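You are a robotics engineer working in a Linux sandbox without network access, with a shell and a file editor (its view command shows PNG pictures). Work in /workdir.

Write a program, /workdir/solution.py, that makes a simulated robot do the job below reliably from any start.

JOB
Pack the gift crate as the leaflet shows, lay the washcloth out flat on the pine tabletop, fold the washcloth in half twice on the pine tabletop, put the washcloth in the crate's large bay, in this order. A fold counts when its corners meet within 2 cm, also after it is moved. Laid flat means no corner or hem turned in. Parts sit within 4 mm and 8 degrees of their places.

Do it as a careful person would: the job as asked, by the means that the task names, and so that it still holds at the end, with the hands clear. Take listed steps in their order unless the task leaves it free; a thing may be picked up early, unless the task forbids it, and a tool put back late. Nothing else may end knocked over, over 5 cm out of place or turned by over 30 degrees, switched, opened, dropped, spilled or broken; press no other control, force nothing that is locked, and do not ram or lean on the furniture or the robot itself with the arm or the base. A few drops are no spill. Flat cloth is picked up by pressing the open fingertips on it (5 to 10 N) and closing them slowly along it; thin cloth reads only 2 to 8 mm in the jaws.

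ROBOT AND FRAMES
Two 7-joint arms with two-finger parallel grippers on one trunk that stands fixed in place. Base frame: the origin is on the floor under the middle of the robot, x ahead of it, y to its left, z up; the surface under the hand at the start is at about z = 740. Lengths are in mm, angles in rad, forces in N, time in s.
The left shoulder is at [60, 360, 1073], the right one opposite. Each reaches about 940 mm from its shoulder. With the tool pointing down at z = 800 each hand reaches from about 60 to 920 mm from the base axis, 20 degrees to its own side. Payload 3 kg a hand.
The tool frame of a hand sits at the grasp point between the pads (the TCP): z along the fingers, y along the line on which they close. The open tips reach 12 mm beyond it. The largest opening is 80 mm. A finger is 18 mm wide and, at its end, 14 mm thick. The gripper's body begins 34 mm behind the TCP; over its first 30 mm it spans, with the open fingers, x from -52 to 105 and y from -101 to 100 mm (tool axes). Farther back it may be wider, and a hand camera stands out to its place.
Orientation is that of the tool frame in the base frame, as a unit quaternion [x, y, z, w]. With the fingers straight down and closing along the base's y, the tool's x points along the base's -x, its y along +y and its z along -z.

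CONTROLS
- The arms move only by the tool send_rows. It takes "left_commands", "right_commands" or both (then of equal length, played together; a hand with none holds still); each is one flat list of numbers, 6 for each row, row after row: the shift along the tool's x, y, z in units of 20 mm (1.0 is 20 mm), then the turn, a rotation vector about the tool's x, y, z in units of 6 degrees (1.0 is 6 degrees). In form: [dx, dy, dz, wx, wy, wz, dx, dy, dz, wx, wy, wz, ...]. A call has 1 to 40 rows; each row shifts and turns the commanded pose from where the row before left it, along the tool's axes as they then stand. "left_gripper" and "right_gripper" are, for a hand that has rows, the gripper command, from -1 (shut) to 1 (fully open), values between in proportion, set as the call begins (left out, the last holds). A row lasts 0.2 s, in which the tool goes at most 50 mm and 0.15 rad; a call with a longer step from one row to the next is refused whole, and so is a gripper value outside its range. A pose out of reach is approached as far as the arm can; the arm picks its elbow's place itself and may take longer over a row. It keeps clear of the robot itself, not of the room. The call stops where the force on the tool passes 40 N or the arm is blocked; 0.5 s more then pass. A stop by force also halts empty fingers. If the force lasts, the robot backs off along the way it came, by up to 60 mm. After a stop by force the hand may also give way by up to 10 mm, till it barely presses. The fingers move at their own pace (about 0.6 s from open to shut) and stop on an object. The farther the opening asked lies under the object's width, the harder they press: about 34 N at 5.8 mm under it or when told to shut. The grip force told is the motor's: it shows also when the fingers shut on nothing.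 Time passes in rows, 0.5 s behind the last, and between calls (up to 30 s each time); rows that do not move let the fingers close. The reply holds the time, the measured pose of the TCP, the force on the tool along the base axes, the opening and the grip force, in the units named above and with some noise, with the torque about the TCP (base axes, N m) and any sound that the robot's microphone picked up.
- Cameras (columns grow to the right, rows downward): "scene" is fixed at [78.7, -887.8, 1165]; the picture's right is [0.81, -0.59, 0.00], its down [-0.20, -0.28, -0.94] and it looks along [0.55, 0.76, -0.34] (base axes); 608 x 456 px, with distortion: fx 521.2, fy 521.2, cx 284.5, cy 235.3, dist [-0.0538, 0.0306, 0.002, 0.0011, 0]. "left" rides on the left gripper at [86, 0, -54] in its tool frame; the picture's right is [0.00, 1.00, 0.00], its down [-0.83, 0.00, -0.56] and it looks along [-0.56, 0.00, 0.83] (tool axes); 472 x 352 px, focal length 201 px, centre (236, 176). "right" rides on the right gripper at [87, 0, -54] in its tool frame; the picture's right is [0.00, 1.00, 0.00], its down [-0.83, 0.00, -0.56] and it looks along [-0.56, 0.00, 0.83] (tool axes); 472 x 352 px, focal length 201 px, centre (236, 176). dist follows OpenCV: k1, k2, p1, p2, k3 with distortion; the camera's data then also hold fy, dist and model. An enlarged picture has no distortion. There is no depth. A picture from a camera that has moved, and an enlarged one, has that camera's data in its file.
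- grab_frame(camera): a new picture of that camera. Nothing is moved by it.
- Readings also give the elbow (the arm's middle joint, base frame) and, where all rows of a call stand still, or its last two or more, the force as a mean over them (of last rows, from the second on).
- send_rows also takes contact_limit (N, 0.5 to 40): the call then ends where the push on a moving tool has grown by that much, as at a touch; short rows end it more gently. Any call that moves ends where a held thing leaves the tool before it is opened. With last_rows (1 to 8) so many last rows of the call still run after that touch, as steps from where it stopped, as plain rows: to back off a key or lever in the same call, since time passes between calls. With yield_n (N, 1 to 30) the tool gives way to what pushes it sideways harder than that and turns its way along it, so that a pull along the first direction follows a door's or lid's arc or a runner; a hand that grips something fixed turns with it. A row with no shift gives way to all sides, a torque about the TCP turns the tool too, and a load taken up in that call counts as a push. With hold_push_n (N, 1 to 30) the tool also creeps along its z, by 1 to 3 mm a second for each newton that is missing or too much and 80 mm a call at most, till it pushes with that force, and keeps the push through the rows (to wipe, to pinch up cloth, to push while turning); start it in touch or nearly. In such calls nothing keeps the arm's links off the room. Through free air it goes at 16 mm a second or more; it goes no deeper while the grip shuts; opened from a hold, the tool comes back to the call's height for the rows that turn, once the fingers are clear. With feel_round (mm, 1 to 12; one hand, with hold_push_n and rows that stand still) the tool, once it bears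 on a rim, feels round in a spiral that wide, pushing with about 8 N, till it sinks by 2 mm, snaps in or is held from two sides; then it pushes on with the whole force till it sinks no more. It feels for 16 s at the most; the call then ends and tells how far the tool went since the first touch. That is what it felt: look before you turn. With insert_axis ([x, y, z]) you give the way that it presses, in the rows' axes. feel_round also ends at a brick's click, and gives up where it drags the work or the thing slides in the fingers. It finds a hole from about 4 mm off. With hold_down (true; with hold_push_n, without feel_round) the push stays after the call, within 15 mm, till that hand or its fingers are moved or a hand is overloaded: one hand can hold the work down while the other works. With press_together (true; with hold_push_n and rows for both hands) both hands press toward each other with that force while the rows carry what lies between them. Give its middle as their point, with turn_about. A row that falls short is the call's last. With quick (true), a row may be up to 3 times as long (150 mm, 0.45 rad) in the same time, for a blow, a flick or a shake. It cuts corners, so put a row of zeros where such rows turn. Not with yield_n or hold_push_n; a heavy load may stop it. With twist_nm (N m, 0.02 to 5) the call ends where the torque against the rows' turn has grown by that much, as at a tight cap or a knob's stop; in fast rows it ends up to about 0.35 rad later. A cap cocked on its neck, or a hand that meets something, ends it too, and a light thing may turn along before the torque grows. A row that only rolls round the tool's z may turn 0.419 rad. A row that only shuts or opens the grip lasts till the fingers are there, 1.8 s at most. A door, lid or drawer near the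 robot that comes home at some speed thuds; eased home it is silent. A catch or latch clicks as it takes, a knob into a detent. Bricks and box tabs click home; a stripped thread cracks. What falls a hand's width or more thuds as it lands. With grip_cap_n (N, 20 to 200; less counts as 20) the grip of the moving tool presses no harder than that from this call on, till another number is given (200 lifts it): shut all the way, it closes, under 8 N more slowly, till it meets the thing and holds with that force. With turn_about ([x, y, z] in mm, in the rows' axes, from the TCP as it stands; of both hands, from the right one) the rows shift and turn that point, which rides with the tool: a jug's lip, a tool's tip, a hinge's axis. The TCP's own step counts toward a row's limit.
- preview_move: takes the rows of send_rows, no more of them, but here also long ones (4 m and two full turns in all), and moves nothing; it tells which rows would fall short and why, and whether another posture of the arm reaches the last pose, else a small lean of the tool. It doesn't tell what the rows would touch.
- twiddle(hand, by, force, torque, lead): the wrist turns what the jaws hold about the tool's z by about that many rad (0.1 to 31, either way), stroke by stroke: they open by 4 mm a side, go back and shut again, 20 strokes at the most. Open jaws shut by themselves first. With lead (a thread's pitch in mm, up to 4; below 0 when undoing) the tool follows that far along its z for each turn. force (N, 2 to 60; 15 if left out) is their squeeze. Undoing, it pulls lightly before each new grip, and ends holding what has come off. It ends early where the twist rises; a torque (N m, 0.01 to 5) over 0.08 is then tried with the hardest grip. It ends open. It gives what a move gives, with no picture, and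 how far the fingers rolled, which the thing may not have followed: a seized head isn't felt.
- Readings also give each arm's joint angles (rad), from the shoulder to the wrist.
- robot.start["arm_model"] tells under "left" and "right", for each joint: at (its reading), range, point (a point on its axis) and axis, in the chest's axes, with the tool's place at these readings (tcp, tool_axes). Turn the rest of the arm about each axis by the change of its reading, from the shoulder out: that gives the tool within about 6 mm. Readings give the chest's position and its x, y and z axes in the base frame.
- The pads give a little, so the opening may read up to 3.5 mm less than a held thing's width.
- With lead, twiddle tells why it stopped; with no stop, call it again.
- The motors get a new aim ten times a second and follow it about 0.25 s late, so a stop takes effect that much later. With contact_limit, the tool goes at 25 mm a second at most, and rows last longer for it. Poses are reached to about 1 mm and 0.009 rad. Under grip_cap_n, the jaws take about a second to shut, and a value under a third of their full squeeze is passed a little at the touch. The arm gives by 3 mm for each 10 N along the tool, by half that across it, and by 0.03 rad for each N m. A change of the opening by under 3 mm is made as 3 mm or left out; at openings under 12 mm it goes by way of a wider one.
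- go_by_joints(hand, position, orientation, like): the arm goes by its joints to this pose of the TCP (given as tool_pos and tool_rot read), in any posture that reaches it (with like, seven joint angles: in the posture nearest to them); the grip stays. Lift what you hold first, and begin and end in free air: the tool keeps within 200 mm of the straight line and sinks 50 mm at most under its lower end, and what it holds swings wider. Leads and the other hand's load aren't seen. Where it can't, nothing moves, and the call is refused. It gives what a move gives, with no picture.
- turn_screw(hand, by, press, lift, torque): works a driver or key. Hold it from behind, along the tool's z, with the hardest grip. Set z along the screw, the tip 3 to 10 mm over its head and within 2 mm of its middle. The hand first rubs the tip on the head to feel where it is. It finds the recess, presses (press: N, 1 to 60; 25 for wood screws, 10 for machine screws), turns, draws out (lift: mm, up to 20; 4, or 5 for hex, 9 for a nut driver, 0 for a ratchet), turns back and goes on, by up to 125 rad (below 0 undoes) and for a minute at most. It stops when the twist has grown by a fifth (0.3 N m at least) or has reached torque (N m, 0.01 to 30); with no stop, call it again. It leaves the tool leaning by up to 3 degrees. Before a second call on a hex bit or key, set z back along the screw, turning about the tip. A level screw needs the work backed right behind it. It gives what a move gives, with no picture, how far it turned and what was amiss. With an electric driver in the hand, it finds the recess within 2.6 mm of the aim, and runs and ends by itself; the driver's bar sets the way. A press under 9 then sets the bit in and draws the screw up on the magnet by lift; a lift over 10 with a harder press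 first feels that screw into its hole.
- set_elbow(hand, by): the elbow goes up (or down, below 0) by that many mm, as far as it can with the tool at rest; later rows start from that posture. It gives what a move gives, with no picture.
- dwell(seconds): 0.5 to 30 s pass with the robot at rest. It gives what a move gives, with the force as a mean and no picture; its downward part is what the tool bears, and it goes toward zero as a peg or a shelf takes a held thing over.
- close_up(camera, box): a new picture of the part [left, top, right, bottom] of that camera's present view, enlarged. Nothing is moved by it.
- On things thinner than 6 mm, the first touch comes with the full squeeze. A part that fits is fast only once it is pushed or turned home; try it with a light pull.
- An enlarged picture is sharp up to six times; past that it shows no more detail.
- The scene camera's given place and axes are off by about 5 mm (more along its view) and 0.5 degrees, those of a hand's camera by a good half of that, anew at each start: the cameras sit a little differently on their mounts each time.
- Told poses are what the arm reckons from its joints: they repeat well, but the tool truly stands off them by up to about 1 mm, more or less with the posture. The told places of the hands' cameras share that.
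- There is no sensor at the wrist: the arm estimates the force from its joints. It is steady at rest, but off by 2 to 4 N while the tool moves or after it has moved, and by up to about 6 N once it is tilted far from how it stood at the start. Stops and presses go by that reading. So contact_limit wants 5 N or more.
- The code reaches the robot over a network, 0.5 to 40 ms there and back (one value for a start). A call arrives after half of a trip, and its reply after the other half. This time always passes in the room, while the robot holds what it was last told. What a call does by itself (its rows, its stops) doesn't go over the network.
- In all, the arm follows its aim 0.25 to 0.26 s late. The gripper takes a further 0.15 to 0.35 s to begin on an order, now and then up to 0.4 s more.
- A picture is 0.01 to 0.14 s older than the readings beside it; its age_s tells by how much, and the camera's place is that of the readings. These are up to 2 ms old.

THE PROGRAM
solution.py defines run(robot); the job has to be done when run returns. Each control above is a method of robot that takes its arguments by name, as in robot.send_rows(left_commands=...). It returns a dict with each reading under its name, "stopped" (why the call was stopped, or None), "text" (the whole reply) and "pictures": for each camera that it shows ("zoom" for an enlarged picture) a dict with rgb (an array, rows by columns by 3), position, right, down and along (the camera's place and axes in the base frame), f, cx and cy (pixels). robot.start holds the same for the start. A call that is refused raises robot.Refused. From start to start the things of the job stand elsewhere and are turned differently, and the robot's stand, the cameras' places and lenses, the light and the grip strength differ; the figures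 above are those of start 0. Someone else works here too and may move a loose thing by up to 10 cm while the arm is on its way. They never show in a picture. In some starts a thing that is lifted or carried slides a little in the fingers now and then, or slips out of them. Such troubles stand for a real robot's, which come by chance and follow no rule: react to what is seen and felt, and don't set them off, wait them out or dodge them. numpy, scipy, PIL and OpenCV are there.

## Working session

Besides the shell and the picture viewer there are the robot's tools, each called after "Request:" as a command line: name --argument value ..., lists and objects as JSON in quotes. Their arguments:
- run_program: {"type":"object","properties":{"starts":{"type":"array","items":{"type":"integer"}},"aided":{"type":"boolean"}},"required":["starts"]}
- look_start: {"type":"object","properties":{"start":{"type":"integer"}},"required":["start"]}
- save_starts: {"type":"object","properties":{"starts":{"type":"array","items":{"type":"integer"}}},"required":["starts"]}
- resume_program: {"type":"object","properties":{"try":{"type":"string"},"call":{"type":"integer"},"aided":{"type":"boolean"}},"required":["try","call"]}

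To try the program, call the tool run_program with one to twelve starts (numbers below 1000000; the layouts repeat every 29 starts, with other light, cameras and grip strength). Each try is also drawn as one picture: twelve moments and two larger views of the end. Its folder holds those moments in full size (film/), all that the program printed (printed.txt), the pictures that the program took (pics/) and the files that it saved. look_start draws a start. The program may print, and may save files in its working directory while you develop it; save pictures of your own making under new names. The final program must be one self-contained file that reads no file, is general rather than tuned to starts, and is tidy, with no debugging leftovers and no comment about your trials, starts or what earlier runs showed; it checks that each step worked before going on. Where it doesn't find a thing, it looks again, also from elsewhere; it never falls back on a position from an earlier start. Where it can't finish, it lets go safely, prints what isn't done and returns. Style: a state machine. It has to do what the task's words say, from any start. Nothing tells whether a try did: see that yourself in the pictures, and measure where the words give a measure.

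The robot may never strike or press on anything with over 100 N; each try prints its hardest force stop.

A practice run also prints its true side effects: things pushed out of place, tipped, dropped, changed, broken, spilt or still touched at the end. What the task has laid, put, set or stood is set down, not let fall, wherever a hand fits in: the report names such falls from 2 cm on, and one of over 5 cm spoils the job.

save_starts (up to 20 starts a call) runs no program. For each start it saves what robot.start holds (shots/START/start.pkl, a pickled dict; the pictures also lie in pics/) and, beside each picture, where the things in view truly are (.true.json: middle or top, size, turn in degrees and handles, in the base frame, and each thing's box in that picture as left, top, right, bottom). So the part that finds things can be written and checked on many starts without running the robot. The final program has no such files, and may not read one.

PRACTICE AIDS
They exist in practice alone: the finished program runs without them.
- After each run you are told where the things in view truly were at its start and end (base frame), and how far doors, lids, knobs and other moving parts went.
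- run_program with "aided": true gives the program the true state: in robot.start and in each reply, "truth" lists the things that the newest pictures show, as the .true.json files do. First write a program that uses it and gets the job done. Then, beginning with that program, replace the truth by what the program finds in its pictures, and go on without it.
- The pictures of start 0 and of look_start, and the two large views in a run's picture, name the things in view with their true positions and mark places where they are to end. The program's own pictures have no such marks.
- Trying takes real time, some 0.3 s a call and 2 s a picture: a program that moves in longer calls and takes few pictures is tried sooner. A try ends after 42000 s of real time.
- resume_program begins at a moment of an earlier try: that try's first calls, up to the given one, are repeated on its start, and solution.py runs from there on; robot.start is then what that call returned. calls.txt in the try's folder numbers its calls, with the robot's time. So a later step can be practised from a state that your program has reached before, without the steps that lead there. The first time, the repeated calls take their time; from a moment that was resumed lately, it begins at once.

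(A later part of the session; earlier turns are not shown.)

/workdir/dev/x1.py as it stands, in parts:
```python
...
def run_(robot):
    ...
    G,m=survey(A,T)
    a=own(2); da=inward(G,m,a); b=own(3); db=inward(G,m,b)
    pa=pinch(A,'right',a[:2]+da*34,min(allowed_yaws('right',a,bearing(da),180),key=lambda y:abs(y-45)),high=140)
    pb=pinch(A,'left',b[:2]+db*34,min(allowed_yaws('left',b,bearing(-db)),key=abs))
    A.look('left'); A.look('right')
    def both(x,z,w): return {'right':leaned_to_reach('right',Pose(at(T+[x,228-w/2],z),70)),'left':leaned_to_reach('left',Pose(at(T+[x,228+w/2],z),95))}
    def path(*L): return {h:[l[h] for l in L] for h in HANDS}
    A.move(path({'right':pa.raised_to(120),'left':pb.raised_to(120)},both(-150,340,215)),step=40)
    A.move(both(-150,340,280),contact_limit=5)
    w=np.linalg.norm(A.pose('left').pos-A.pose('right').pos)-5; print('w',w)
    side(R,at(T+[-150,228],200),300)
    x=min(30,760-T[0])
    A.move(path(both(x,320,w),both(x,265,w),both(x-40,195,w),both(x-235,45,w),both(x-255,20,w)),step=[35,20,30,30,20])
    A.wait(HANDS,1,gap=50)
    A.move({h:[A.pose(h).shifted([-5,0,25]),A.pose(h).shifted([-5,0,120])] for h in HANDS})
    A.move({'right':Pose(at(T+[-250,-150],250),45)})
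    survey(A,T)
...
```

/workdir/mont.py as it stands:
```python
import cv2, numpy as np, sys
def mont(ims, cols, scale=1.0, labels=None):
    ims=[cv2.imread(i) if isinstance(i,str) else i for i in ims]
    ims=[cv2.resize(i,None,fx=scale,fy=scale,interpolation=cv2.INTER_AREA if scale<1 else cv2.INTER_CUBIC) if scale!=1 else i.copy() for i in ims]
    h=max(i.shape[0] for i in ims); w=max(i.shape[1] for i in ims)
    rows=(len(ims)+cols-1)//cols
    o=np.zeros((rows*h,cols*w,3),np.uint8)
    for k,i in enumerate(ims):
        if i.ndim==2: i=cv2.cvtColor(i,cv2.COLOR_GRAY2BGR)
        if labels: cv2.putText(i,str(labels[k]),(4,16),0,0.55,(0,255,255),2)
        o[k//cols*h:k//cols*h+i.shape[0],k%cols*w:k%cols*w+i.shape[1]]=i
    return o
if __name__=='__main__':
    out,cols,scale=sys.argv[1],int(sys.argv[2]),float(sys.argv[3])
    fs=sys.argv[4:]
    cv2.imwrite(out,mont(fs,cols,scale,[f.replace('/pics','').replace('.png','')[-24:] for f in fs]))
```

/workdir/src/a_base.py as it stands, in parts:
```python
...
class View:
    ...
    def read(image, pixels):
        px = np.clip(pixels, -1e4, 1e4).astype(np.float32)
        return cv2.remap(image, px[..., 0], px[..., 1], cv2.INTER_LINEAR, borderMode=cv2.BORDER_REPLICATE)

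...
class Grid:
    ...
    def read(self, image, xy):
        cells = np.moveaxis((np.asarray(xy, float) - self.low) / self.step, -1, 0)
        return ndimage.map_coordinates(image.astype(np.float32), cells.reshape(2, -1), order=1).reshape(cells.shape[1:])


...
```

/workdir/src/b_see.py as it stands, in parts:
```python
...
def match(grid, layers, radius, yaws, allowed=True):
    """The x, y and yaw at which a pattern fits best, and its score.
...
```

```bash
cd /workdir; cat src/c_things.py
```

```text
# ---------------------------------------------------------------- bodies that may be in the way

class Solid:
    """An upright box on the table, with its corners rounded and its top domed as far as told."""

    def __init__(self, spot, middle, half, top, rounding=0.0, dome=0.0):
        self.spot, self.middle, self.half, self.top, self.rounding, self.dome = spot, middle, half, top, rounding, dome

    def distance(self, points):
        own = own_frame(points, self.spot)
        aside = box_distance(own[..., :2] - self.middle, self.half, self.rounding) + self.dome
        above = own[..., 2] - self.top + self.dome
        return np.hypot(np.maximum(aside, 0), np.maximum(above, 0)) + np.minimum(np.maximum(aside, above), 0) - self.dome


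class Table:
    """The tabletop, by its near, right and left edges."""

    def __init__(self, near, right, left):
        self.near, self.right, self.left = near, right, left

    def distance(self, points):
        return points[..., 2] - TABLE_Z

    def holds(self, xy):
        return (xy[..., 0] > self.near) & (xy[..., 1] > self.right) & (xy[..., 1] < self.left)


class Leaflet:
    """The sheet that leans back behind the crate."""
    SLANT, HEIGHT = 0.506, 265.0

    def __init__(self, foot, left_end):
        self.foot, self.left_end = foot, left_end

    def distance(self, points):
        height = points[..., 2] - TABLE_Z
        before = (self.foot + self.SLANT * height - points[..., 0]) / np.hypot(1, self.SLANT)
        return np.maximum.reduce([before, points[..., 1] - self.left_end, height - self.HEIGHT])


class Gripper:
    """A hand as boxes in its tool frame: three for each finger, then body, camera, camera arm and wrist."""

    def __init__(self, pose, gap):
        finger = np.array([[(-9, 0, -7), (9, 14.5, TIP)], [(-10, 4, -20), (10, 21, -7)], [(-11, 4, -34), (11, 27, -20)]])
        finger += [0, gap / 2, 0]
        rest = [[(-45, -102, -126), (36, 102, -34)], [(67, -17, -73), (105, 17, -35)],
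                [(30, -8, -100), (70, 8, -55)], [(-60, -60, -260), (60, 60, -126)]]
        self.pose, self.boxes = pose, np.sort(np.vstack([finger, finger * [1, -1, 1], rest]), 1)

    def distance(self, points):
        own = (points - self.pose.pos) @ self.pose.rot
        return np.min([box_distance(own - box.mean(0), (box[1] - box[0]) / 2) for box in self.boxes], 0)

    @classmethod
    @functools.cache
    def skin(cls, gap, stroke=0.0):
        """Points all over the hand, and on the way of its tips as they close by `stroke`, in the tool frame."""
        points = [rectangle((0, 0), (x, (gap - closed) / 2), TIP) for x in (0, 9) for closed in np.arange(stroke, 0, -4.0)]
        for low, high in cls(None, gap).boxes:
            spacing = min(high - low) / 3.5
            inside = np.array(list(itertools.product(*(np.linspace(a, b, int((b - a) / spacing) + 2)
                                                       for a, b in zip(low, high)))))
            points.append(inside[np.any((inside == low)[:, :2], 1) | np.any(inside == high, 1)])
            if 8 < spacing < 30:    # a leading edge must not straddle a thin wall
                points.append(strokes(rectangle((low + high)[:2] / 2, (high - low)[:2] / 2, high[2]), 7.0, True)[:, 0])
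        return np.vstack(points)


def clearance(points, bodies):
    return np.min([body.distance(points) for body in bodies], 0)


def in_sight(view, outline, spot, bodies):
    """The strokes of an outline that none of the bodies hides."""
    if not bodies:
        return outline
    points = placed(outline.mean(1), spot)
    back = view.pos - points
    far = np.linalg.norm(back, axis=1, keepdims=True)
    shares = (4.0 + np.linspace(0, 1, 40) * np.minimum(far - 44.0, 160.0)) / far
    return outline[clearance(points[:, None] + back[:, None] * shares[..., None], bodies).min(1) > 1.0]


# ---------------------------------------------------------------- the parts

class Part:
    """A thing to be packed. Its own frame stands in the middle of its foot."""
    grips = ()          # (yaw of the hand from the part's, width in the jaws, cost)
    yaws = (0.0,)       # the turns to try when looking for it
    swatches = ()       # (colour, point at which it shows from any side)
    pitches = 0.0, -10.0, 10.0, -20.0, 20.0, -30.0, -40.0      # of the hand that grips it
    sure_score = 0.72   # of its pattern
    grip_along = 0.0    # how far along its x it is gripped
    steady = 6.0        # the tilt from which it still settles on its foot

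    def __init__(self, name, seat):
        self.name, self.seat = name, np.array(seat, float)
        self.spot, self.packed = None, False
        self.upright = self
        self.posture = self     # or how it lies, once it has toppled
        self.upset = False      # whether that may have changed unseen

    def postures(self):
        """The ways of standing or lying that have a pattern of their own."""
        return [self, Toppled(self)] if hasattr(self, "lying_pattern") else [self]

    def find(self, views, palettes, grid, floor, likelihood):
        """How surely (1 is sure) and where the part's colours show best on the grid."""
        layers = [(mosaic(views, [palette[colour] for palette in palettes], grid.level(floor + height)), weights)
                  for height, colour, weights in self.pattern()]
        found, score = match(grid, layers, self.radius + 14, self.yaws, likelihood)
        return score / self.sure_score, np.r_[found, floor]

    def shows_at(self, view, palette, spot):
        """How well the part's colours show at the spot, from 0 to 1."""
        return np.mean([view.sample(placed(ring(point[:2], 3.0, point[2], 6), spot), palette[colour])
                        for colour, point in self.swatches] or 1.0)

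    def sight(self, view, spot, bodies=()):
        return view, tones(view), in_sight(view, self.outline(own_frame(view.pos, spot)), spot, bodies)

    def measure(self, views, spot, bodies=(), reaches=(5.0, 2.5, 1.2)):
        leeway = (8.0, 8.0, 10.0 if len(self.yaws) > 1 else 1e-3)
        return fit_spot([self.sight(view, spot, bodies) for view in views], spot, reaches, leeway)

    def hull(self, margin=0.0):
        """Points round its foot and its top."""
        return np.vstack([strokes(rectangle((0, 0), np.add(self.half, margin), height), 8.0, closed=True)[:, 0]
                          for height in (0, self.height)])


class RoundPart(Part):
    barrels = ()        # (radius, from, to) of its upright walls
    marks = ()          # (radius, height) of the lines that run round it

    @property
    def half(self):
        return self.radius, self.radius

    @property
    def grips(self):
        return [(yaw, 2 * self.radius, 0.0) for yaw in range(0, 360, 15)]

    def solids(self, spot):
        return [Solid(spot, (0, 0), (radius, radius), top, radius) for radius, _, top in self.barrels]

    def outline(self, eye):
        toward, far = bearing(eye), np.linalg.norm(eye[:2])
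        sweep = 360 if eye[2] > self.height else 160
        lines = [ring((0, 0), self.barrels[-1][0] - 0.3, self.height, sweep // 18, toward - sweep / 2, sweep)]
        if far > 2 * self.radius:
            lines += [ring((0, 0), radius, height, 10, toward - 65, 130) for radius, height in self.marks]
            for (radius, low, high), side in itertools.product(self.barrels, (-1, 1)):
                flank = radius * heading(toward + side * np.degrees(np.arccos(radius / far)))
                lines.append(strokes([np.r_[flank, low], np.r_[flank, high]], 5.0, trim=2.0))
        return np.vstack(lines)


class Bottle(RoundPart):
    radius, height, grip_height, lying_grip = 17.0, 84.0, 54.0, 22.0
    barrels = (17.0, 0.0, 60.0), (11.2, 70.0, 84.0)
    marks = (17.0, 0.5), (17.0, 14.0), (17.0, 48.0)
    swatches = [("white", (0, 0, 83))] * 2 + [("orange", np.r_[13 * heading(turn), 58]) for turn in range(0, 360, 90)]

    def pattern(self):
        return (84, "white", disc(0, 9, 0.6)), (84, "white", disc(15, 20, -0.4)), (62, "orange", disc(11, 16, 0.6))

    def lying_pattern(self):
        return ((28, "orange", stripe(-40, -30, 10, 0.25)), (28, "white", stripe(-24, 2, 10, 0.4)),
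                (28, "orange", stripe(8, 22, 10, 0.25)), (24, "white", stripe(30, 40, 7, 0.3)),
                (24, "white", patch((42, 17), 0, (6, 12), -0.6)), (28, "white", stripe(8, 22, 10, -0.2)))


class Balm(RoundPart):
    radius, height, grip_height, lying_grip = 9.7, 58.0, 46.0, 16.5
    barrels = (9.5, 0.0, 32.0), (9.7, 32.0, 58.0)
    marks = (9.5, 0.3), (9.7, 32.0)
    swatches = ("white", (0, 0, 56)), ("red", (0, 0, 8))

    def pattern(self):
        return ((58, "white", disc(0, 8, 0.8)), (58, "white", disc(13, 19, -0.8)), (8, "red", disc(0, 9, 0.6)),
                (50, "orange", disc(11, 18, -0.6)))

    def lying_pattern(self):
        return ((14, "red", stripe(-27, 1, 6, 0.55)), (14, "white", stripe(5, 27, 6, 0.45)),
                (14, "white", patch((29, 10), 0, (5, 11), -0.3)), (14, "red", patch((29, 10), 0, (5, 11), -0.6)))


class Ball(RoundPart):
    radius, height, grip_height, lying_grip, steady = 24.0, 51.0, 31.5, 28.0, 16.0
    DOME, BAND = 23.0, 4.0      # the radius of its halves and half the width of the band between them

    def __init__(self, colour, seat):
        super().__init__(colour + " ball", seat)
        self.colour = colour
        self.swatches = [(colour, np.r_[12 * heading(turn), 28]) for turn in range(0, 360, 90)]

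    def pattern(self):
        return (25.5, self.colour, disc(0, 21, 1.0)), (25.5, self.colour, disc(28, 36, -0.8))

    def solids(self, spot):
        return [Solid(spot, (0, 0), self.half, self.height, self.radius, self.DOME)]

    def outline(self, eye):
        middle = UP * self.height / 2
        far = np.linalg.norm(eye - middle)
        circle = ring((0, 0), self.radius * np.sqrt(1 - (self.radius / far) ** 2), self.radius ** 2 / far, 36)
        return middle + circle @ axes_round(eye - middle)

    def band_axis(self, views, middle):
        """The near edge of the band round its middle shows as a dark line."""
        turns = [Rotation.from_euler("yz", (tilt, yaw), degrees=True).as_matrix() for tilt in range(0, 91, 3)
                 for yaw in np.linspace(0, 360, 1 + int(120 * np.sin(np.radians(tilt))), endpoint=False)]
        circles = np.einsum("nij,kj->nki", turns, ring((0, 0), self.radius - 0.5, 0.0, 60)[:, 0])
        axes, scores = np.array(turns)[..., 2], 0.0
        for view in views:
            back, far = unit(view.pos - middle), np.linalg.norm(view.pos - middle)
            seams = circles + (axes * np.sign(axes @ back)[:, None])[:, None] * self.BAND
            dark = view.sample(middle + seams, dark_lines(view, view.f / far))
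            scores = scores + np.sum(dark * (seams @ back > 0.5 * self.radius), 1)
        return axes[np.argmax(scores)]

    def body(self, axis):
        """Points all over it, from the band's middle; the flat foot lies opposite the axis."""
        profile = [(self.DOME * np.cos(angle), self.DOME * np.sin(angle) + self.BAND * np.sign(angle))
                   for angle in np.radians(np.linspace(-60.5, 89, 18))]
        return np.vstack([ring((0, 0), radius, height, 40)[:, 0] for radius, height in profile]) @ axes_round(axis)

    def fit_body(self, views, middle, axis):
        """The band's middle and the share of the outline that fits."""
        sights = [(view, tones(view), silhouette(self.body(axis), view.pos - middle, 0.0)) for view in views]
        return fit_outline(sights, lambda trial, _, own: own + trial, middle, (5.0, 3.0, 1.6), 8.0)


class Soap(Part):
    half, radius, height, grip_height, lying_grip = (28.0, 12.0), 30.0, 40.0, 34.0, 22.0
    grips = (0, 24.0, 0.0), (180, 24.0, 0.0), (90, 56.0, 4.0), (270, 56.0, 4.0)
    yaws = tuple(range(0, 180, 10))
    swatches = ("pale", (-21, 0, 38)), ("pale", (21, 0, 38))
    sure_score, steady = 0.55, 11.0
    BAND, EDGE = 12.0, 3.0

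    def pattern(self):
        return ((40, "pale", patch((26, 10), 0, (-99, 0), 1.85)), (40, "pale", patch((10, 10), 0, (-99, 0), -1.3)),
                (40, "pale", patch(self.half, 0, (2, 8), -0.7)))

    def lying_pattern(self):
        return ((24, "pale", patch((18, 26), 0, (-99, 0), 1.85)), (24, "pale", patch((18, 10), 0, (-99, 0), -1.3)),
                (24, "pale", patch((20, 28), 0, (2, 8), -0.7)))

    def solids(self, spot):
        return [Solid(spot, (0, 0), self.half, self.height, self.EDGE)]

    def outline(self, eye):
        core = np.vstack([rectangle((0, 0), np.subtract(self.half, self.EDGE), height)
                          for height in (self.EDGE, self.height - self.EDGE)])
        lines = [silhouette(core, eye, self.EDGE)]
        face = np.sign(eye[1]) * self.half[1]
        for x in (-self.BAND, self.BAND):
            if eye[2] > self.height + 0.3 * abs(eye[1]):
                lines.append(strokes([(x, -10, self.height), (x, 10, self.height)], 2.5))
            if abs(eye[1]) > 0.3 * eye[2]:
                lines.append(strokes([(x, face, 3), (x, face, self.height - 3)]))
        return np.vstack(lines)


class Divider(Part):
    half, radius, height, grip_height = (97.0, 2.5), 97.0, 52.0, 46.0
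    grips = (0, 5.0, 0.0), (180, 5.0, 0.0)
    yaws = tuple(range(-90, 90, 3))
    pitches = 0.0, -10.0, 10.0, -20.0
    sure_score = 0.3
    REST = 5.0          # how high its rest holds it
    SHOULDER = 35.0
    PROFILE = (97, 0), (97, SHOULDER), (38, SHOULDER), (26, 52), (-26, 52), (-38, SHOULDER), (-97, SHOULDER), (-97, 0)

    def pattern(self):
        return ((12, "brown", patch((96, 2), 0, (-99, 0), 0.3)), (27, "brown", patch((96, 2), 0, (-99, 0), 0.5)),
                (47, "brown", patch((30, 2), 0, (-99, 0), 0.2)), (16, "brown", patch((85, 12), 0, (15, 23), -0.7)))

    def solids(self, spot):
        return [Solid(spot, (0, 0), (half, 2.5), top) for half, top in ((97, self.SHOULDER), (36, 44), (30, 52))]

    def rest(self):
        """The plate with a pair of posts at each end that it stands on."""
        spot = np.r_[self.spot[:3], 0.0]
        return [Solid(spot, (0, 0), (70, 20), self.REST)] + [Solid(spot, (x, 0), (8, 14), 19.0) for x in (-57, 57)]

    def outline(self, eye):
        """From the side its near face shows; from above, both edges of the near shoulder and of the tab."""
        def face(y, profile):
            return strokes([(x, y, z) for x, z in profile], trim=1.5)

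        if abs(eye[1]) > 0.1 * eye[2]:
            return face(2.5 * np.sign(eye[1]), self.PROFILE)
        profile = np.array(self.PROFILE) * [np.sign(eye[0]), 1]
        return np.vstack([face(y, level) for y in (-2.5, 2.5) for level in (profile[1:3], profile[3:5])])


class Toppled(Part):
    """A part that has fallen over. Its frame stands under its middle, with x toward the part's top."""
    yaws = tuple(range(0, 360, 10))
    pitches = tuple(range(-60, 35, 5))

    def __init__(self, part, tilt=90.0):
        self.upright, self.name, self.tilt, self.sure_score = part, part.name, tilt, 0.9 * part.sure_score
        self.half, self.height = (part.height / 2, part.half[0]), 2 * part.half[1]
        self.radius, self.foot = np.hypot(*self.half), np.array([-self.half[0], 0.0, self.height / 2])
        self.grips = [(turn, 2 * part.half[0], 0.0) for turn in (0, 180)]
        self.grips += [(turn, part.height, 6.0) for turn in (90, 270) if part.height < 64]
        self.grip_along, self.grip_height = part.grip_height - self.half[0], part.lying_grip

    @property
    def spot(self):
        return self.upright.spot

    @spot.setter
    def spot(self, spot):
        self.upright.spot = spot

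    def pattern(self):
        return self.upright.lying_pattern()

    def solids(self, spot):
        return [Solid(spot, (0, 0), self.half, self.height)]

    def outline(self, eye):
        return np.roll(self.upright.outline(np.roll(eye - self.foot, -1)), 1, -1) + self.foot


class ToppledBall(Toppled):
    yaws = (0.0,)

    def __init__(self, ball, tilt):
        super().__init__(ball, tilt)
        self.grip_along = 0.0
        self.grips += [(turn, 49.0, 8.0) for turn in range(0, 360, 30) if turn % 90]

    def solids(self, spot):
        return self.upright.solids(spot)

    def outline(self, eye):
        up, ahead = heading(self.tilt)
        return silhouette(self.upright.body((ahead, 0.0, up)) + UP * Ball.DOME, eye, 0.0)


def silhouette(corners, eye, rounding):
    """The outline of a convex body with rounded edges, from the corners of its core."""
    seen = (corners - eye) @ axes_round(eye - corners.mean(0)).T
    flat = seen[:, :2] / -seen[:, 2:]
    line = strokes(corners[cv2.convexHull(flat.astype(np.float32), returnPoints=False)[:, 0]], closed=True)
    outward = np.cross(line[:, 1] - line[:, 0], eye - line[:, 0])
    return line + rounding * (outward / np.linalg.norm(outward, axis=1, keepdims=True))[:, None]


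def leaflet_parts():
    """The parts in the leaflet's order, each with its seat in the crate's frame (x, y, yaw, height of its foot)."""
    return [Divider("divider", (32, 0, 90, 5.5)),
            Soap("soap", (128, -52, 90, 24)), Balm("lip balm", (128, 16, 0, 24)), Bottle("bottle", (128, 66, 0, 24)),
            Ball("blue", (68, 0, 0, 24)), Ball("green", (68, -63, 0, 24)), Ball("pink", (68, 63, 0, 24))]


# ---------------------------------------------------------------- the crate

class Crate:
    """The crate with its white insert; x runs from the large bay to the insert."""
    HALF, INNER, RIM, FLOOR, INSERT = (164.0, 104.0), (158.0, 98.0), 40.0, 5.0, 35.0
    BAY, BAY_HALF = (-64.5, 0.0), (92.5, 97.0)
    POCKETS = {Soap: ((13.0, 29.0), 0.0), Balm: ((10.5, 10.5), 10.5), Bottle: ((18.0, 18.0), 18.0),
               Ball: ((21.25, 21.25), 21.25)}

    def __init__(self, parts):
        self.parts, self.spot = parts, None

    def pockets(self):
        """Middle, half size and rounding of the pockets that are still empty."""
        return [(part.seat[:2], *self.POCKETS[type(part)]) for part in self.parts
                if type(part) in self.POCKETS and not part.packed]

    def spot_of(self, seat):
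        return np.r_[placed(np.r_[seat[:2], 0.0], self.spot)[:2], self.spot[2] + seat[2], seat[3]]

    def insert_hull(self):
        return placed(rectangle((92, 0), (76, 108), self.RIM), self.spot)

    def solids(self):
        walls = [((x, 0), (3, 104)) for x in (-161, 161)] + [((0, y), (164, 3)) for y in (-101, 101)]
        return ([Solid(self.spot, middle, half, self.RIM) for middle, half in walls]
                + [Solid(self.spot, (99, 0), (60, 98), self.INSERT)]
                + [Solid(self.spot, (32, y), (7.5, 3.5), 38.0) for y in (-94.5, 94.5)])

    def contents(self, but=None):
        return [solid for part in self.parts if part.packed and part is not but for solid in part.solids(self.spot_of(part.seat))]

    def find(self, view, grid):
        """Where the insert shows best on the grid, or None."""
        points = grid.level(self.INSERT)
        shown = (view.shows(points, 2.0) & ~view.behind_fingers(points))[..., None]
        tone = view.sample(points, tones(view))
        rims, rand = edge_directions(tone[..., 0], 0.01) * shown, edge_directions(-tone[..., 2], 0.02) * shown

        def across(shapes, axis):
            def weights(xy):
                distance = np.min([box_distance(xy - middle, half, rounding) for middle, half, rounding in shapes], 0)
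                near = np.exp(-0.5 * (distance / grid.step) ** 2)
                return near * np.gradient(distance, grid.step, axis=axis) / near.sum()
            return weights

        pairs = [(rand, [((98, 0), (58, 96), 0.0)])] + ([(rims, self.pockets())] if self.pockets() else [])
        layers = [(np.float32(edges[..., axis]), across(shapes, axis)) for edges, shapes in pairs for axis in (0, 1)]
        found, score = match(grid, layers, 190.0, np.arange(-30.0, 31.0, 2.0))
        return np.r_[found, 0.0] if score > 0.2 * len(pairs) else None

    def sight(self, view, spot, bodies=()):
        """The edges at which a bright top meets a darker wall or pocket."""
        lines = [ring(middle, rounding, self.INSERT, int(1.4 * rounding)) if rounding
                 else strokes(rectangle(middle, half, self.INSERT), closed=True, trim=2.0)
                 for middle, half, rounding in self.pockets()]
        walls = np.vstack([strokes(rectangle((0, 0), self.INNER, self.RIM - 0.3), 10.0, closed=True, trim=4.0),
                           strokes(rectangle((0, 0), self.HALF, self.RIM - 0.3)[::-1], 10.0, closed=True, trim=4.0)])
        back = own_frame(view.pos, spot) - walls[:, 0]
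        along = (walls[:, 1] - walls[:, 0]) / np.linalg.norm(walls[:, 1] - walls[:, 0], axis=1, keepdims=True)
        lines.append(walls[np.cross(along, back)[:, 2] > 0.25 * back[:, 2]])
        return view, brightness(view), in_sight(view, np.vstack(lines), spot, bodies)

    def measure(self, view, screens, reach):
        """Its spot, from its own edges and those of the packed parts; screens(part) are what may hide that part."""
        sights = [self.sight(view, self.spot, screens(None))]
        for part in self.parts[1:]:
            if part.packed:
                _, image, outline = part.sight(view, self.spot_of(part.seat), screens(part) + self.solids())
                sights.append((view, image, placed(outline, part.seat) - UP * TABLE_Z))
        return fit_spot(sights, self.spot, (reach, 0.6 * reach, 1.5), np.multiply((0.4, 0.4, 0.08), reach))

    def calibrate(self, views, bodies):
        """From views all round the insert: the crate's spot, the camera's error on its mount, and the fit's share."""
        def place(trial, view, own):
            view.correct(trial[3:])
            return placed(own, np.r_[trial[:3], 0.0])

        sights = [self.sight(view, self.spot, own) for view, own in zip(views, bodies)]
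        found, share = fit_outline(sights, place, np.r_[self.spot[:3], np.zeros(6)], (10, 10, 6, 4, 2, 1.2, 1.2),
                                   np.r_[30.0, 30.0, 10.0, [5.0] * 3, [0.01] * 3])
        return np.r_[found[:3], 0.0], found[3:], share
```

```bash
cd /workdir; f(){ grep -vE 'close_up|grab_frame' | sed 's/STOP stopped in row \([0-9]*\) ([a-z ]*): the force on the tool changed.*/TOUCH/; s/contact_limit=//; s/TXT stops.*//; s/  */ /g' | cut -c1-125; }; for s in 254 252; do a=$(grep -n '^insert: the lip' runs/030_start$s/printed.txt | head -1 | cut -d: -f1); b=$(head -$a runs/030_start$s/printed.txt | grep -n '^PLAN' | tail -1 | cut -d: -f1); echo "== $s ($((a-b)) lines)"; sed -n "$b,$((a+8))p" runs/030_start$s/printed.txt | f | head -34; done
```

```text
== 254 (84 lines)
PLAN lip balm Balm right -20.0 19.4 105 -> 150 -20 True [734.5 -63.5 0.4 24. ]
 #65 t119.8 R[16] [572.8,-306.0,831.4] y105.3 l[5.0,-19.5] F[-0.3,-0.2,0.8] g35.0 
 meas lip balm [ 573.3 -306. 0. 0. ] [ 574.3 -307.1 0. 0. ] 0.89
 shows lip balm 0.67
 #67 t122.4 R[10] [574.4,-306.4,786.7] y105.3 l[5.1,-19.4] F[-0.2,-0.1,0.2] g35.0 9
 #68 t123.5 R[1] [574.4,-306.2,786.9] y104.6 l[4.9,-19.5] F[0.3,0.2,-0.3] g19.5 grip_cap_n=30
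 ~ lip balm [574, -306, 769] y53 t0
 #69 t124.6 R[3] [574.1,-306.5,809.1] y104.6 l[4.9,-19.5] F[-0.4,-0.4,-0.8] g18.0 
 ~ lip balm [574, -306, 775] y54 t0
 #70 t128.5 R[15] [734.7,-62.5,842.6] y150.2 l[17.3,-9.8] F[0.2,-0.1,-0.7] g18.0 
 ~ lip balm [735, -62, 808] y100 t1
 crate [607. -79.9 0.4 0. ] 0.92
 #72 t129.6 R[2] [734.6,-62.9,833.8] y150.2 l[17.3,-9.8] F[1.7,0.2,-0.2] g18.0 
 ~ lip balm [735, -62, 799] y100 t1
 #73 t131.2 R[10] [735.4,-61.9,827.1] y150.2 l[17.3,-9.8] F[-0.4,0.0,0.1] g18.3 8 TOUCH
 ~ lip balm [735, -62, 793] y100 t0
DEPTH lip balm 40.2
 #74 t132.2 R[2] [733.2,-63.2,839.5] y150.2 l[17.6,-10.2] F[0.5,-0.3,-1.9] g18.3 
 ~ lip balm [733, -63, 805] y100 t0
 #75 t134.1 R[12] [734.4,-62.5,827.1] y150.2 l[17.5,-10.3] F[-1.0,0.0,-0.5] g18.3 8 TOUCH
 ~ lip balm [734, -63, 793] y100 t1
DEPTH lip balm 40.2
 #76 t135.0 R[2] [735.1,-63.7,839.0] y150.6 l[17.5,-9.7] F[-0.8,-0.1,-0.9] g18.3 
 ~ lip balm [735, -64, 805] y101 t0
 #77 t136.9 R[12] [735.3,-62.4,827.0] y150.6 l[17.4,-9.6] F[0.1,0.0,-0.9] g18.3 8 TOUCH
 ~ lip balm [735, -62, 793] y101 t0
DEPTH lip balm 40.1
 #78 t137.8 R[2] [734.3,-61.8,838.9] y150.1 l[17.3,-9.7] F[0.6,-0.3,-0.3] g18.3 
 ~ lip balm [734, -62, 805] y100 t0
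 #79 t139.9 R[12] [734.3,-62.2,827.1] y150.2 l[17.4,-10.2] F[0.1,0.4,-0.6] g18.3 8 TOUCH
 ~ lip balm [734, -62, 793] y100 t1
DEPTH lip balm 40.2
 #80 t140.9 R[2] [732.4,-63.0,838.8] y150.1 l[17.2,-9.8] F[-0.6,0.4,-0.3] g18.3 
 ~ lip balm [733, -63, 805] y101 t1
== 252 (91 lines)
PLAN lip balm Balm right 0.0 19.4 0 -> 0 0 True [ 784.9 -111.5 0.1 24. ]
 #253 t546.9 R[3] [507.2,-319.4,829.7] y-0.1 l[0.0,0.0] F[0.3,-0.3,-0.4] g51.8 
 meas lip balm [ 507.4 -319.2 0. 0. ] [ 506. -318.9 0. 0. ] 0.77
 shows lip balm 0.99
 #255 t549.5 R[10] [505.8,-318.9,786.1] y-0.1 l[0.0,0.0] F[0.3,-1.2,0.0] g34.9 9
 #256 t551.7 R[1] [505.8,-318.9,786.0] y-0.1 l[0.0,0.0] F[0.2,-1.1,0.1] g19.4 grip_cap_n=30
 ~ lip balm [507, -320, 769] y71 t0
 #257 t553.7 R[2] [505.6,-319.2,808.1] y-0.0 l[0.1,0.0] F[0.6,-1.1,-0.8] g17.3 
 ~ lip balm [510, -319, 769] y69 t1
 #258 t557.9 R[17] [785.1,-111.5,842.4] y0.0 l[0.1,0.1] F[0.8,-0.6,-0.4] g17.3 
 ~ lip balm [790, -112, 804] y70 t1
 crate [ 656.8 -127.3 0. 0. ] 0.95
 #260 t559.5 R[2] [785.9,-110.3,842.4] y-0.1 l[0.2,0.1] F[-1.1,-0.4,12.9] g17.6 
 ~ lip balm [790, -111, 804] y69 t1
 #261 t560.8 R[13] [786.0,-110.9,838.2] y-0.1 l[0.0,0.0] F[0.6,-0.3,1.0] g18.4 8 TOUCH
 ~ lip balm [790, -112, 804] y67 t0
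DEPTH lip balm 52.2
 #262 t561.8 R[2] [783.2,-111.2,849.6] y0.5 l[0.1,0.1] F[0.8,-0.5,-1.0] g18.4 
 ~ lip balm [787, -112, 816] y68 t0
 #263 t563.7 R[16] [784.3,-111.4,838.1] y0.5 l[0.1,0.1] F[0.9,-0.2,0.5] g18.4 8 TOUCH
 ~ lip balm [788, -112, 804] y68 t0
DEPTH lip balm 52.1
 #264 t564.6 R[2] [785.5,-111.2,849.4] y0.0 l[-0.2,-0.3] F[0.9,0.1,-1.3] g18.4 
 ~ lip balm [789, -112, 815] y67 t1
 #265 t566.6 R[16] [785.5,-111.2,838.3] y0.0 l[-0.2,-0.3] F[1.9,0.0,-0.6] g18.4 8 TOUCH
 ~ lip balm [789, -112, 804] y67 t1
DEPTH lip balm 52.3
 #266 t567.5 R[2] [785.1,-109.6,850.4] y0.0 l[0.1,0.1] F[1.1,-0.6,-2.2] g18.4 
 ~ lip balm [789, -111, 816] y67 t1
 #267 t569.5 R[16] [785.6,-109.6,838.1] y0.0 l[0.1,0.1] F[1.3,-1.3,-0.6] g18.4 8 TOUCH
 ~ lip balm [789, -111, 804] y67 t1
DEPTH lip balm 52.1
 #268 t570.4 R[2] [782.7,-111.8,850.3] y-0.0 l[0.1,0.1] F[0.4,-1.0,-1.6] g18.4 
 ~ lip balm [786, -113, 816] y67 t1
```

```bash
cd /workdir; cat > dev/n1.py <<'E'
# gap at closing vs. after lift/carry, with the true slide of the part
import glob,re,sys,numpy as np,collections
out=collections.defaultdict(list)
for d in sorted(sum((glob.glob('runs/%s_*'%r) for r in sys.argv[1:]),[])):
    L=open(d+'/printed.txt').read().split('\n'); i=0
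    for i,l in enumerate(L):
        if not l.startswith('PLAN ') : continue
        m=re.match(r'PLAN (.*?) (Divider|Soap|Balm|Bottle|Ball|Toppled\w*) ',l)
        if not m: continue
        kind=m[2]; calls=[]
        for k in L[i+1:i+45]:
            if k.startswith(('PLAN','pick:','carry:','set_down:','DEPTH')): break
            c=re.match(r'  #(\d+) t\S+ [LR]\[\d+\] \[(\S+?),(\S+?),(\S+?)\].*? g(\d+\.\d)(.*)',k)
            if c: calls.append([float(c[4]),float(c[5]),'grip_cap' in c[6],None,c[1]])
            t=re.match(r'        ~ (.*?) \[(\S+), (\S+), (\S+)\]',k)
            if t and calls and {'Divider':'divider','Soap':'soap','Balm':'balm','Bottle':'bottle','Ball':'ball'}.get(kind,'zz') in t[1]: calls[-1][3]=float(t[4])
        j=[n for n,c in enumerate(calls) if c[2]]
        if not j or len(calls)<j[0]+3: continue
        a,b,c=calls[j[0]:j[0]+3]
        z0={'Divider':771,'Soap':760,'Balm':769,'Bottle':782,'Ball':765}.get(kind)
        sl=(c[0]-a[0])-(c[3]-(a[3] or z0)) if z0 and c[3] else np.nan
        out[kind].append((round(b[1]-a[1],1),round(c[1]-a[1],1),round(sl,0),d[5:].replace('start',''),a[4]))
for k,v in out.items():
    g=np.array([x[:3] for x in v],float); print(k,len(v),'dgap pct',np.percentile(g[:,1],[5,50,95]))
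    print('   ',[x for x in v if abs(x[1])>0.6 or abs(x[2])>4])
E
python3 dev/n1.py 024 026 029 030 | cut -c1-1100
```

```text
Divider 20 dgap pct [0.  0.2 0.4]
    [(0.3, 0.3, -23.0, '029_241', '42'), (0.2, 0.2, -22.0, '029_246', '41'), (0.0, 0.0, -22.0, '029_247', '76'), (0.3, 0.3, -22.0, '030_250', '43'), (0.2, 0.2, -22.0, '030_255', '43'), (0.2, 0.2, -23.0, '030_257', '42'), (0.0, 0.0, -22.0, '030_258', '42')]
Soap 27 dgap pct [-0.21  0.    0.  ]
    [(0.0, 0.0, -6.0, '029_240', '181'), (0.0, 0.0, -7.0, '030_250', '66'), (0.0, -6.0, 75.0, '030_258', '65')]
Balm 28 dgap pct [-1.89  0.    0.  ]
    [(0.0, -6.4, 101.0, '030_252', '94'), (-2.1, -2.1, 21.0, '030_252', '256'), (-1.5, -1.5, 17.0, '030_254', '68'), (0.0, -0.2, 17.0, '030_255', '68'), (-0.4, -0.4, 14.0, '030_255', '176')]
Toppled 15 dgap pct [-5.94  0.    0.  ]
    [(0.4, -5.7, nan, '030_252', '118'), (0.0, -6.5, nan, '030_252', '164')]
Bottle 29 dgap pct [0. 0. 0.]
    []
Ball 61 dgap pct [-5.2  0.   0. ]
    [(0.0, -0.6, -6.0, '029_241', '302'), (0.0, -5.2, 82.0, '030_251', '107'), (0.0, -5.6, 82.0, '030_251', '165'), (0.0, -5.7, 59.0, '030_252', '189'), (0.0, -3.9, 98.0, '030_258', '148'), (1.1, -6.7, 28.0, '030_261', '101')]
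ToppledBall 13 dgap pct [-0.08  0.    0.  ]
    []
```

```bash
cd /workdir; cat dev/h3.py dev/util.py | head -70; cat dev/m1.py | head -40; grep -n "shows " runs/030_start250/printed.txt | tail -16 | tr '\n' ';'; a=$(grep -n 'shows divider' runs/030_start250/printed.txt | tail -2 | head -1 | cut -d: -f1); sed -n "$((a-8)),$((a))p" runs/030_start250/printed.txt | cut -c1-120
```

```text
import sys; sys.path.insert(0,'dev')
from util import *
exec(src())
def pose_of(p,h='right'):
    a=Arms.__new__(Arms); a.now=p['read']; return a.pose(h),a.gap(h)
def truth(p,name):
    return [t for t in p['truth'] or [] if t['name']==name]
def load(run):
    f=f'tmp/cal{run}.pkl'
    C=pickle.load(open(f,'rb')) if os.path.exists(f) else {}
    out={}
    for d in sorted(glob.glob(f'runs/{run}_*')):
        P={int(x[-7:-4]):lp(x) for x in sorted(glob.glob(d+'/c[0-9]*.pkl'))}
        if d not in C:
            k=[n for n in P if P[n]['cam']=='right']; cr=Crate(leaflet_parts())
            cr.spot=np.r_[truth(P[k[1]],'pine gift crate')[0]['centre'][:2],0,0]
            C[d]=cr.calibrate([View(P[n]) for n in k[1:6]],[[Gripper(*pose_of(P[n]))] for n in k[1:6]])
        out[int(d.split('start')[1])]=P,C[d]
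    pickle.dump(C,open(f,'wb')); return out
if __name__=='__main__':
    D=load('013'); ims=[]; lab=[]
    for s,(P,(spot,mount,share)) in D.items():
        k=[n for n in P if P[n]['cam']=='right']; dv=leaflet_parts()[0]; o=''
        for name in ('crate divider','guest soap','lip balm','bubble bath bottle','pine gift crate','washcloth'):
            c=[(n,t['centre']) for n in list(P)[:22] for t in truth(P[n],name)]
            j=[(b[0],np.subtract(b[1],a[1]).tolist()) for a,b in zip(c,c[1:]) if np.linalg.norm(np.subtract(a[1],b[1]))>6]
            if j and abs(j[0][1][2])<3: print('   jump',s,name,j[0])
        t=truth(P[k[6]],'crate divider')[0]; tr=np.r_[t['centre'][:2],t['yaw'],5]
        for ns in ([k[6]],[k[7]],k[6:8],[k[9]]):
            f,sh=dv.measure([View(P[n],mount) for n in ns],tr+[1.5,0,0,0]); o+=' %s %.2f'%((f-tr)[:3].round(1),sh)
        print(s,o)
        if s in(59,60,75,70):
            for n in [k[7]]+k[9:12]: ims.append(np.uint8(np.clip(P[n]['rgb'][...,::-1]*(230/np.percentile(P[n]['rgb'],99)),0,255))); lab.append(f'{s}:{n}')
    cv2.imwrite('tmp/a.png',mont(ims,4,0.8,lab))
import sys,glob,pickle,os
sys.path[:0]=['/workdir','/workdir/dev']
import numpy as np, cv2
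from mont import mont
np.set_printoptions(precision=2,suppress=True,linewidth=170)
def src(): return ''.join(open(f).read() for f in sorted(glob.glob('/workdir/src/*.py')))
def lp(f):
    p=pickle.load(open(f,'rb')); p['rgb']=cv2.imdecode(p['rgb'],1); return p
def rundir(n):
    n,_,s=str(n).partition('.')
    return sorted(glob.glob('/workdir/runs/%03d_*'%int(n)+('t'+s if s else '')))[0]
def overlay(v,lines,size=440,pad=8,gain=True):
    px=np.vstack([v.pixels(l).reshape(-1,2) for l in lines if len(l)]); lo=np.maximum(px.min(0)-pad,-5); hi=np.minimum(px.max(0)+pad,[477,357]); k=size/max(hi-lo)
    im=cv2.warpAffine(v.rgb[...,::-1],np.array([[k,0,-lo[0]*k],[0,k,-lo[1]*k]]),tuple(np.int32((hi-lo)*k)),flags=cv2.INTER_CUBIC)
    if gain: im=np.uint8(np.clip(im*(230/max(np.percentile(im,99),1)),0,255))
    for l,c in zip(lines,((0,255,0),(255,0,255),(255,255,0),(0,0,255))):
        for a in (v.pixels(l.mean(1))-lo)*k: cv2.circle(im,tuple(np.int32(a*16)),18,c,-1,cv2.LINE_AA,4)
    return im
import sys,re; sys.path.insert(0,'dev')
from h7 import *
def data():
    out=[]
    for d in sorted(glob.glob('runs/027_*')):
        C=cals(d); cur=None
        for l in open(d+'/printed.txt'):
            m=re.match(r'TOPPLED (.*) \d+ az (-?\d+) .*\((\[.*\]), (.*), (\d+)\)',l)
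            if m: cur=dict(d=d,s=d[-3:],name=m[1],az=int(m[2]),c=np.array(eval(m[3])),yaw=float(m[4]),tilt=int(m[5]),n=[],C=C); out.append(cur)
            if l.startswith('SURVEY'): cur=dict(d=d,s=d[-3:],name='survey',n=[],C=C); out.append(cur)
            m=re.match(r'\s+#(\d+) close_up',l)
            if m and cur and len(cur['n'])<4: cur['n'].append(int(m[1]))
    for e in out:
        e['P']=[lp(e['d']+'/c%03d.pkl'%n) for n in e['n']]; e['V']=[View(p,e['C']['right'][0]) for p in e['P']]; e['white']=e['C']['right'][1]
    return out
def tile(im,size,lab=''):
    k=size/max(im.shape[:2]); im=cv2.resize(im,None,fx=k,fy=k,interpolation=cv2.INTER_AREA); c=np.zeros((size,size,3),np.uint8); c[:im.shape[0],:im.shape[1]]=im[:size,:size]
    cv2.putText(c,lab,(3,12),0,.42,(0,0,0),1); return c
def sheet(ims,cols):
    ims=ims+[ims[0]*0]*(-len(ims)%cols); cv2.imwrite('tmp/a.png',np.vstack([np.hstack(ims[i:i+cols]) for i in range(0,len(ims),cols)]))
def crop(v,c,r,size):
    px=v.pixels(c); s=r*v.f/((c-v.pos)@v.axes[:,2]); k=size/2/s
    im=cv2.warpAffine(v.rgb[...,::-1],np.array([[k,0,size/2-px[0]*k],[0,k,size/2-px[1]*k]]),(size,size),flags=cv2.INTER_LINEAR)
    return np.uint8(np.clip(im*(235/max(np.percentile(im,99),1)),0,255))
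if __name__=='__main__':
    D=[e for e in data() if 'ball' in e['name']]; D=[D[i] for i in eval(sys.argv[1])]
    print([t for t in D[0]['P'][0]['truth'] if 'ball' in t['name']][0])
    sheet([tile(crop(v,e['c'],32,230),230,'%s t%d'%(e['s'],e['tilt'])) for e in D for v in e['V']],8)
190:  shows green ball 1.0;211:  shows pink ball 1.0;241:  shows divider 1.0;242:  shows divider 1.0;243:  shows soap 1.0;244:  shows soap 1.0;245:  shows lip balm 0.5;246:  shows lip balm 0.54;247:  shows bottle 0.5;248:  shows bottle 0.62;249:  shows blue ball 1.0;250:  shows blue ball 1.0;251:  shows green ball 1.0;252:  shows green ball 1.0;253:  shows pink ball 1.0;254:  shows pink ball 0.97;  #129 t239.8 R[1] [625.3,-15.2,794.8] y134.7 l[21.1,-21.0] F[1.2,-0.3,2.5] g52.5 
  #130 t241.1 R[4] [625.2,-16.3,846.4] y134.8 l[20.9,-20.5] F[0.3,-0.8,-0.1] g52.5 
  #131 t244.1 R[12] [641.9,-80.1,983.7] y195.3 l[-0.2,-0.0] F[-0.9,0.4,-0.2] g79.5 
  #132 close_up {'camera': 'right', 'box': [118, 0, 373, 211]}
  #133 t248.6 R[19] [654.0,-73.5,983.3] y45.3 l[0.0,-0.1] F[-0.1,-1.3,-0.2] g79.5 
  #134 close_up {'camera': 'right', 'box': [95, 0, 355, 226]}
  #135 close_up {'camera': 'right', 'box': [122, 0, 335, 199]}
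  crate [557.5 -78.   -0.2   0. ] 0.67
  shows divider 1.0
```

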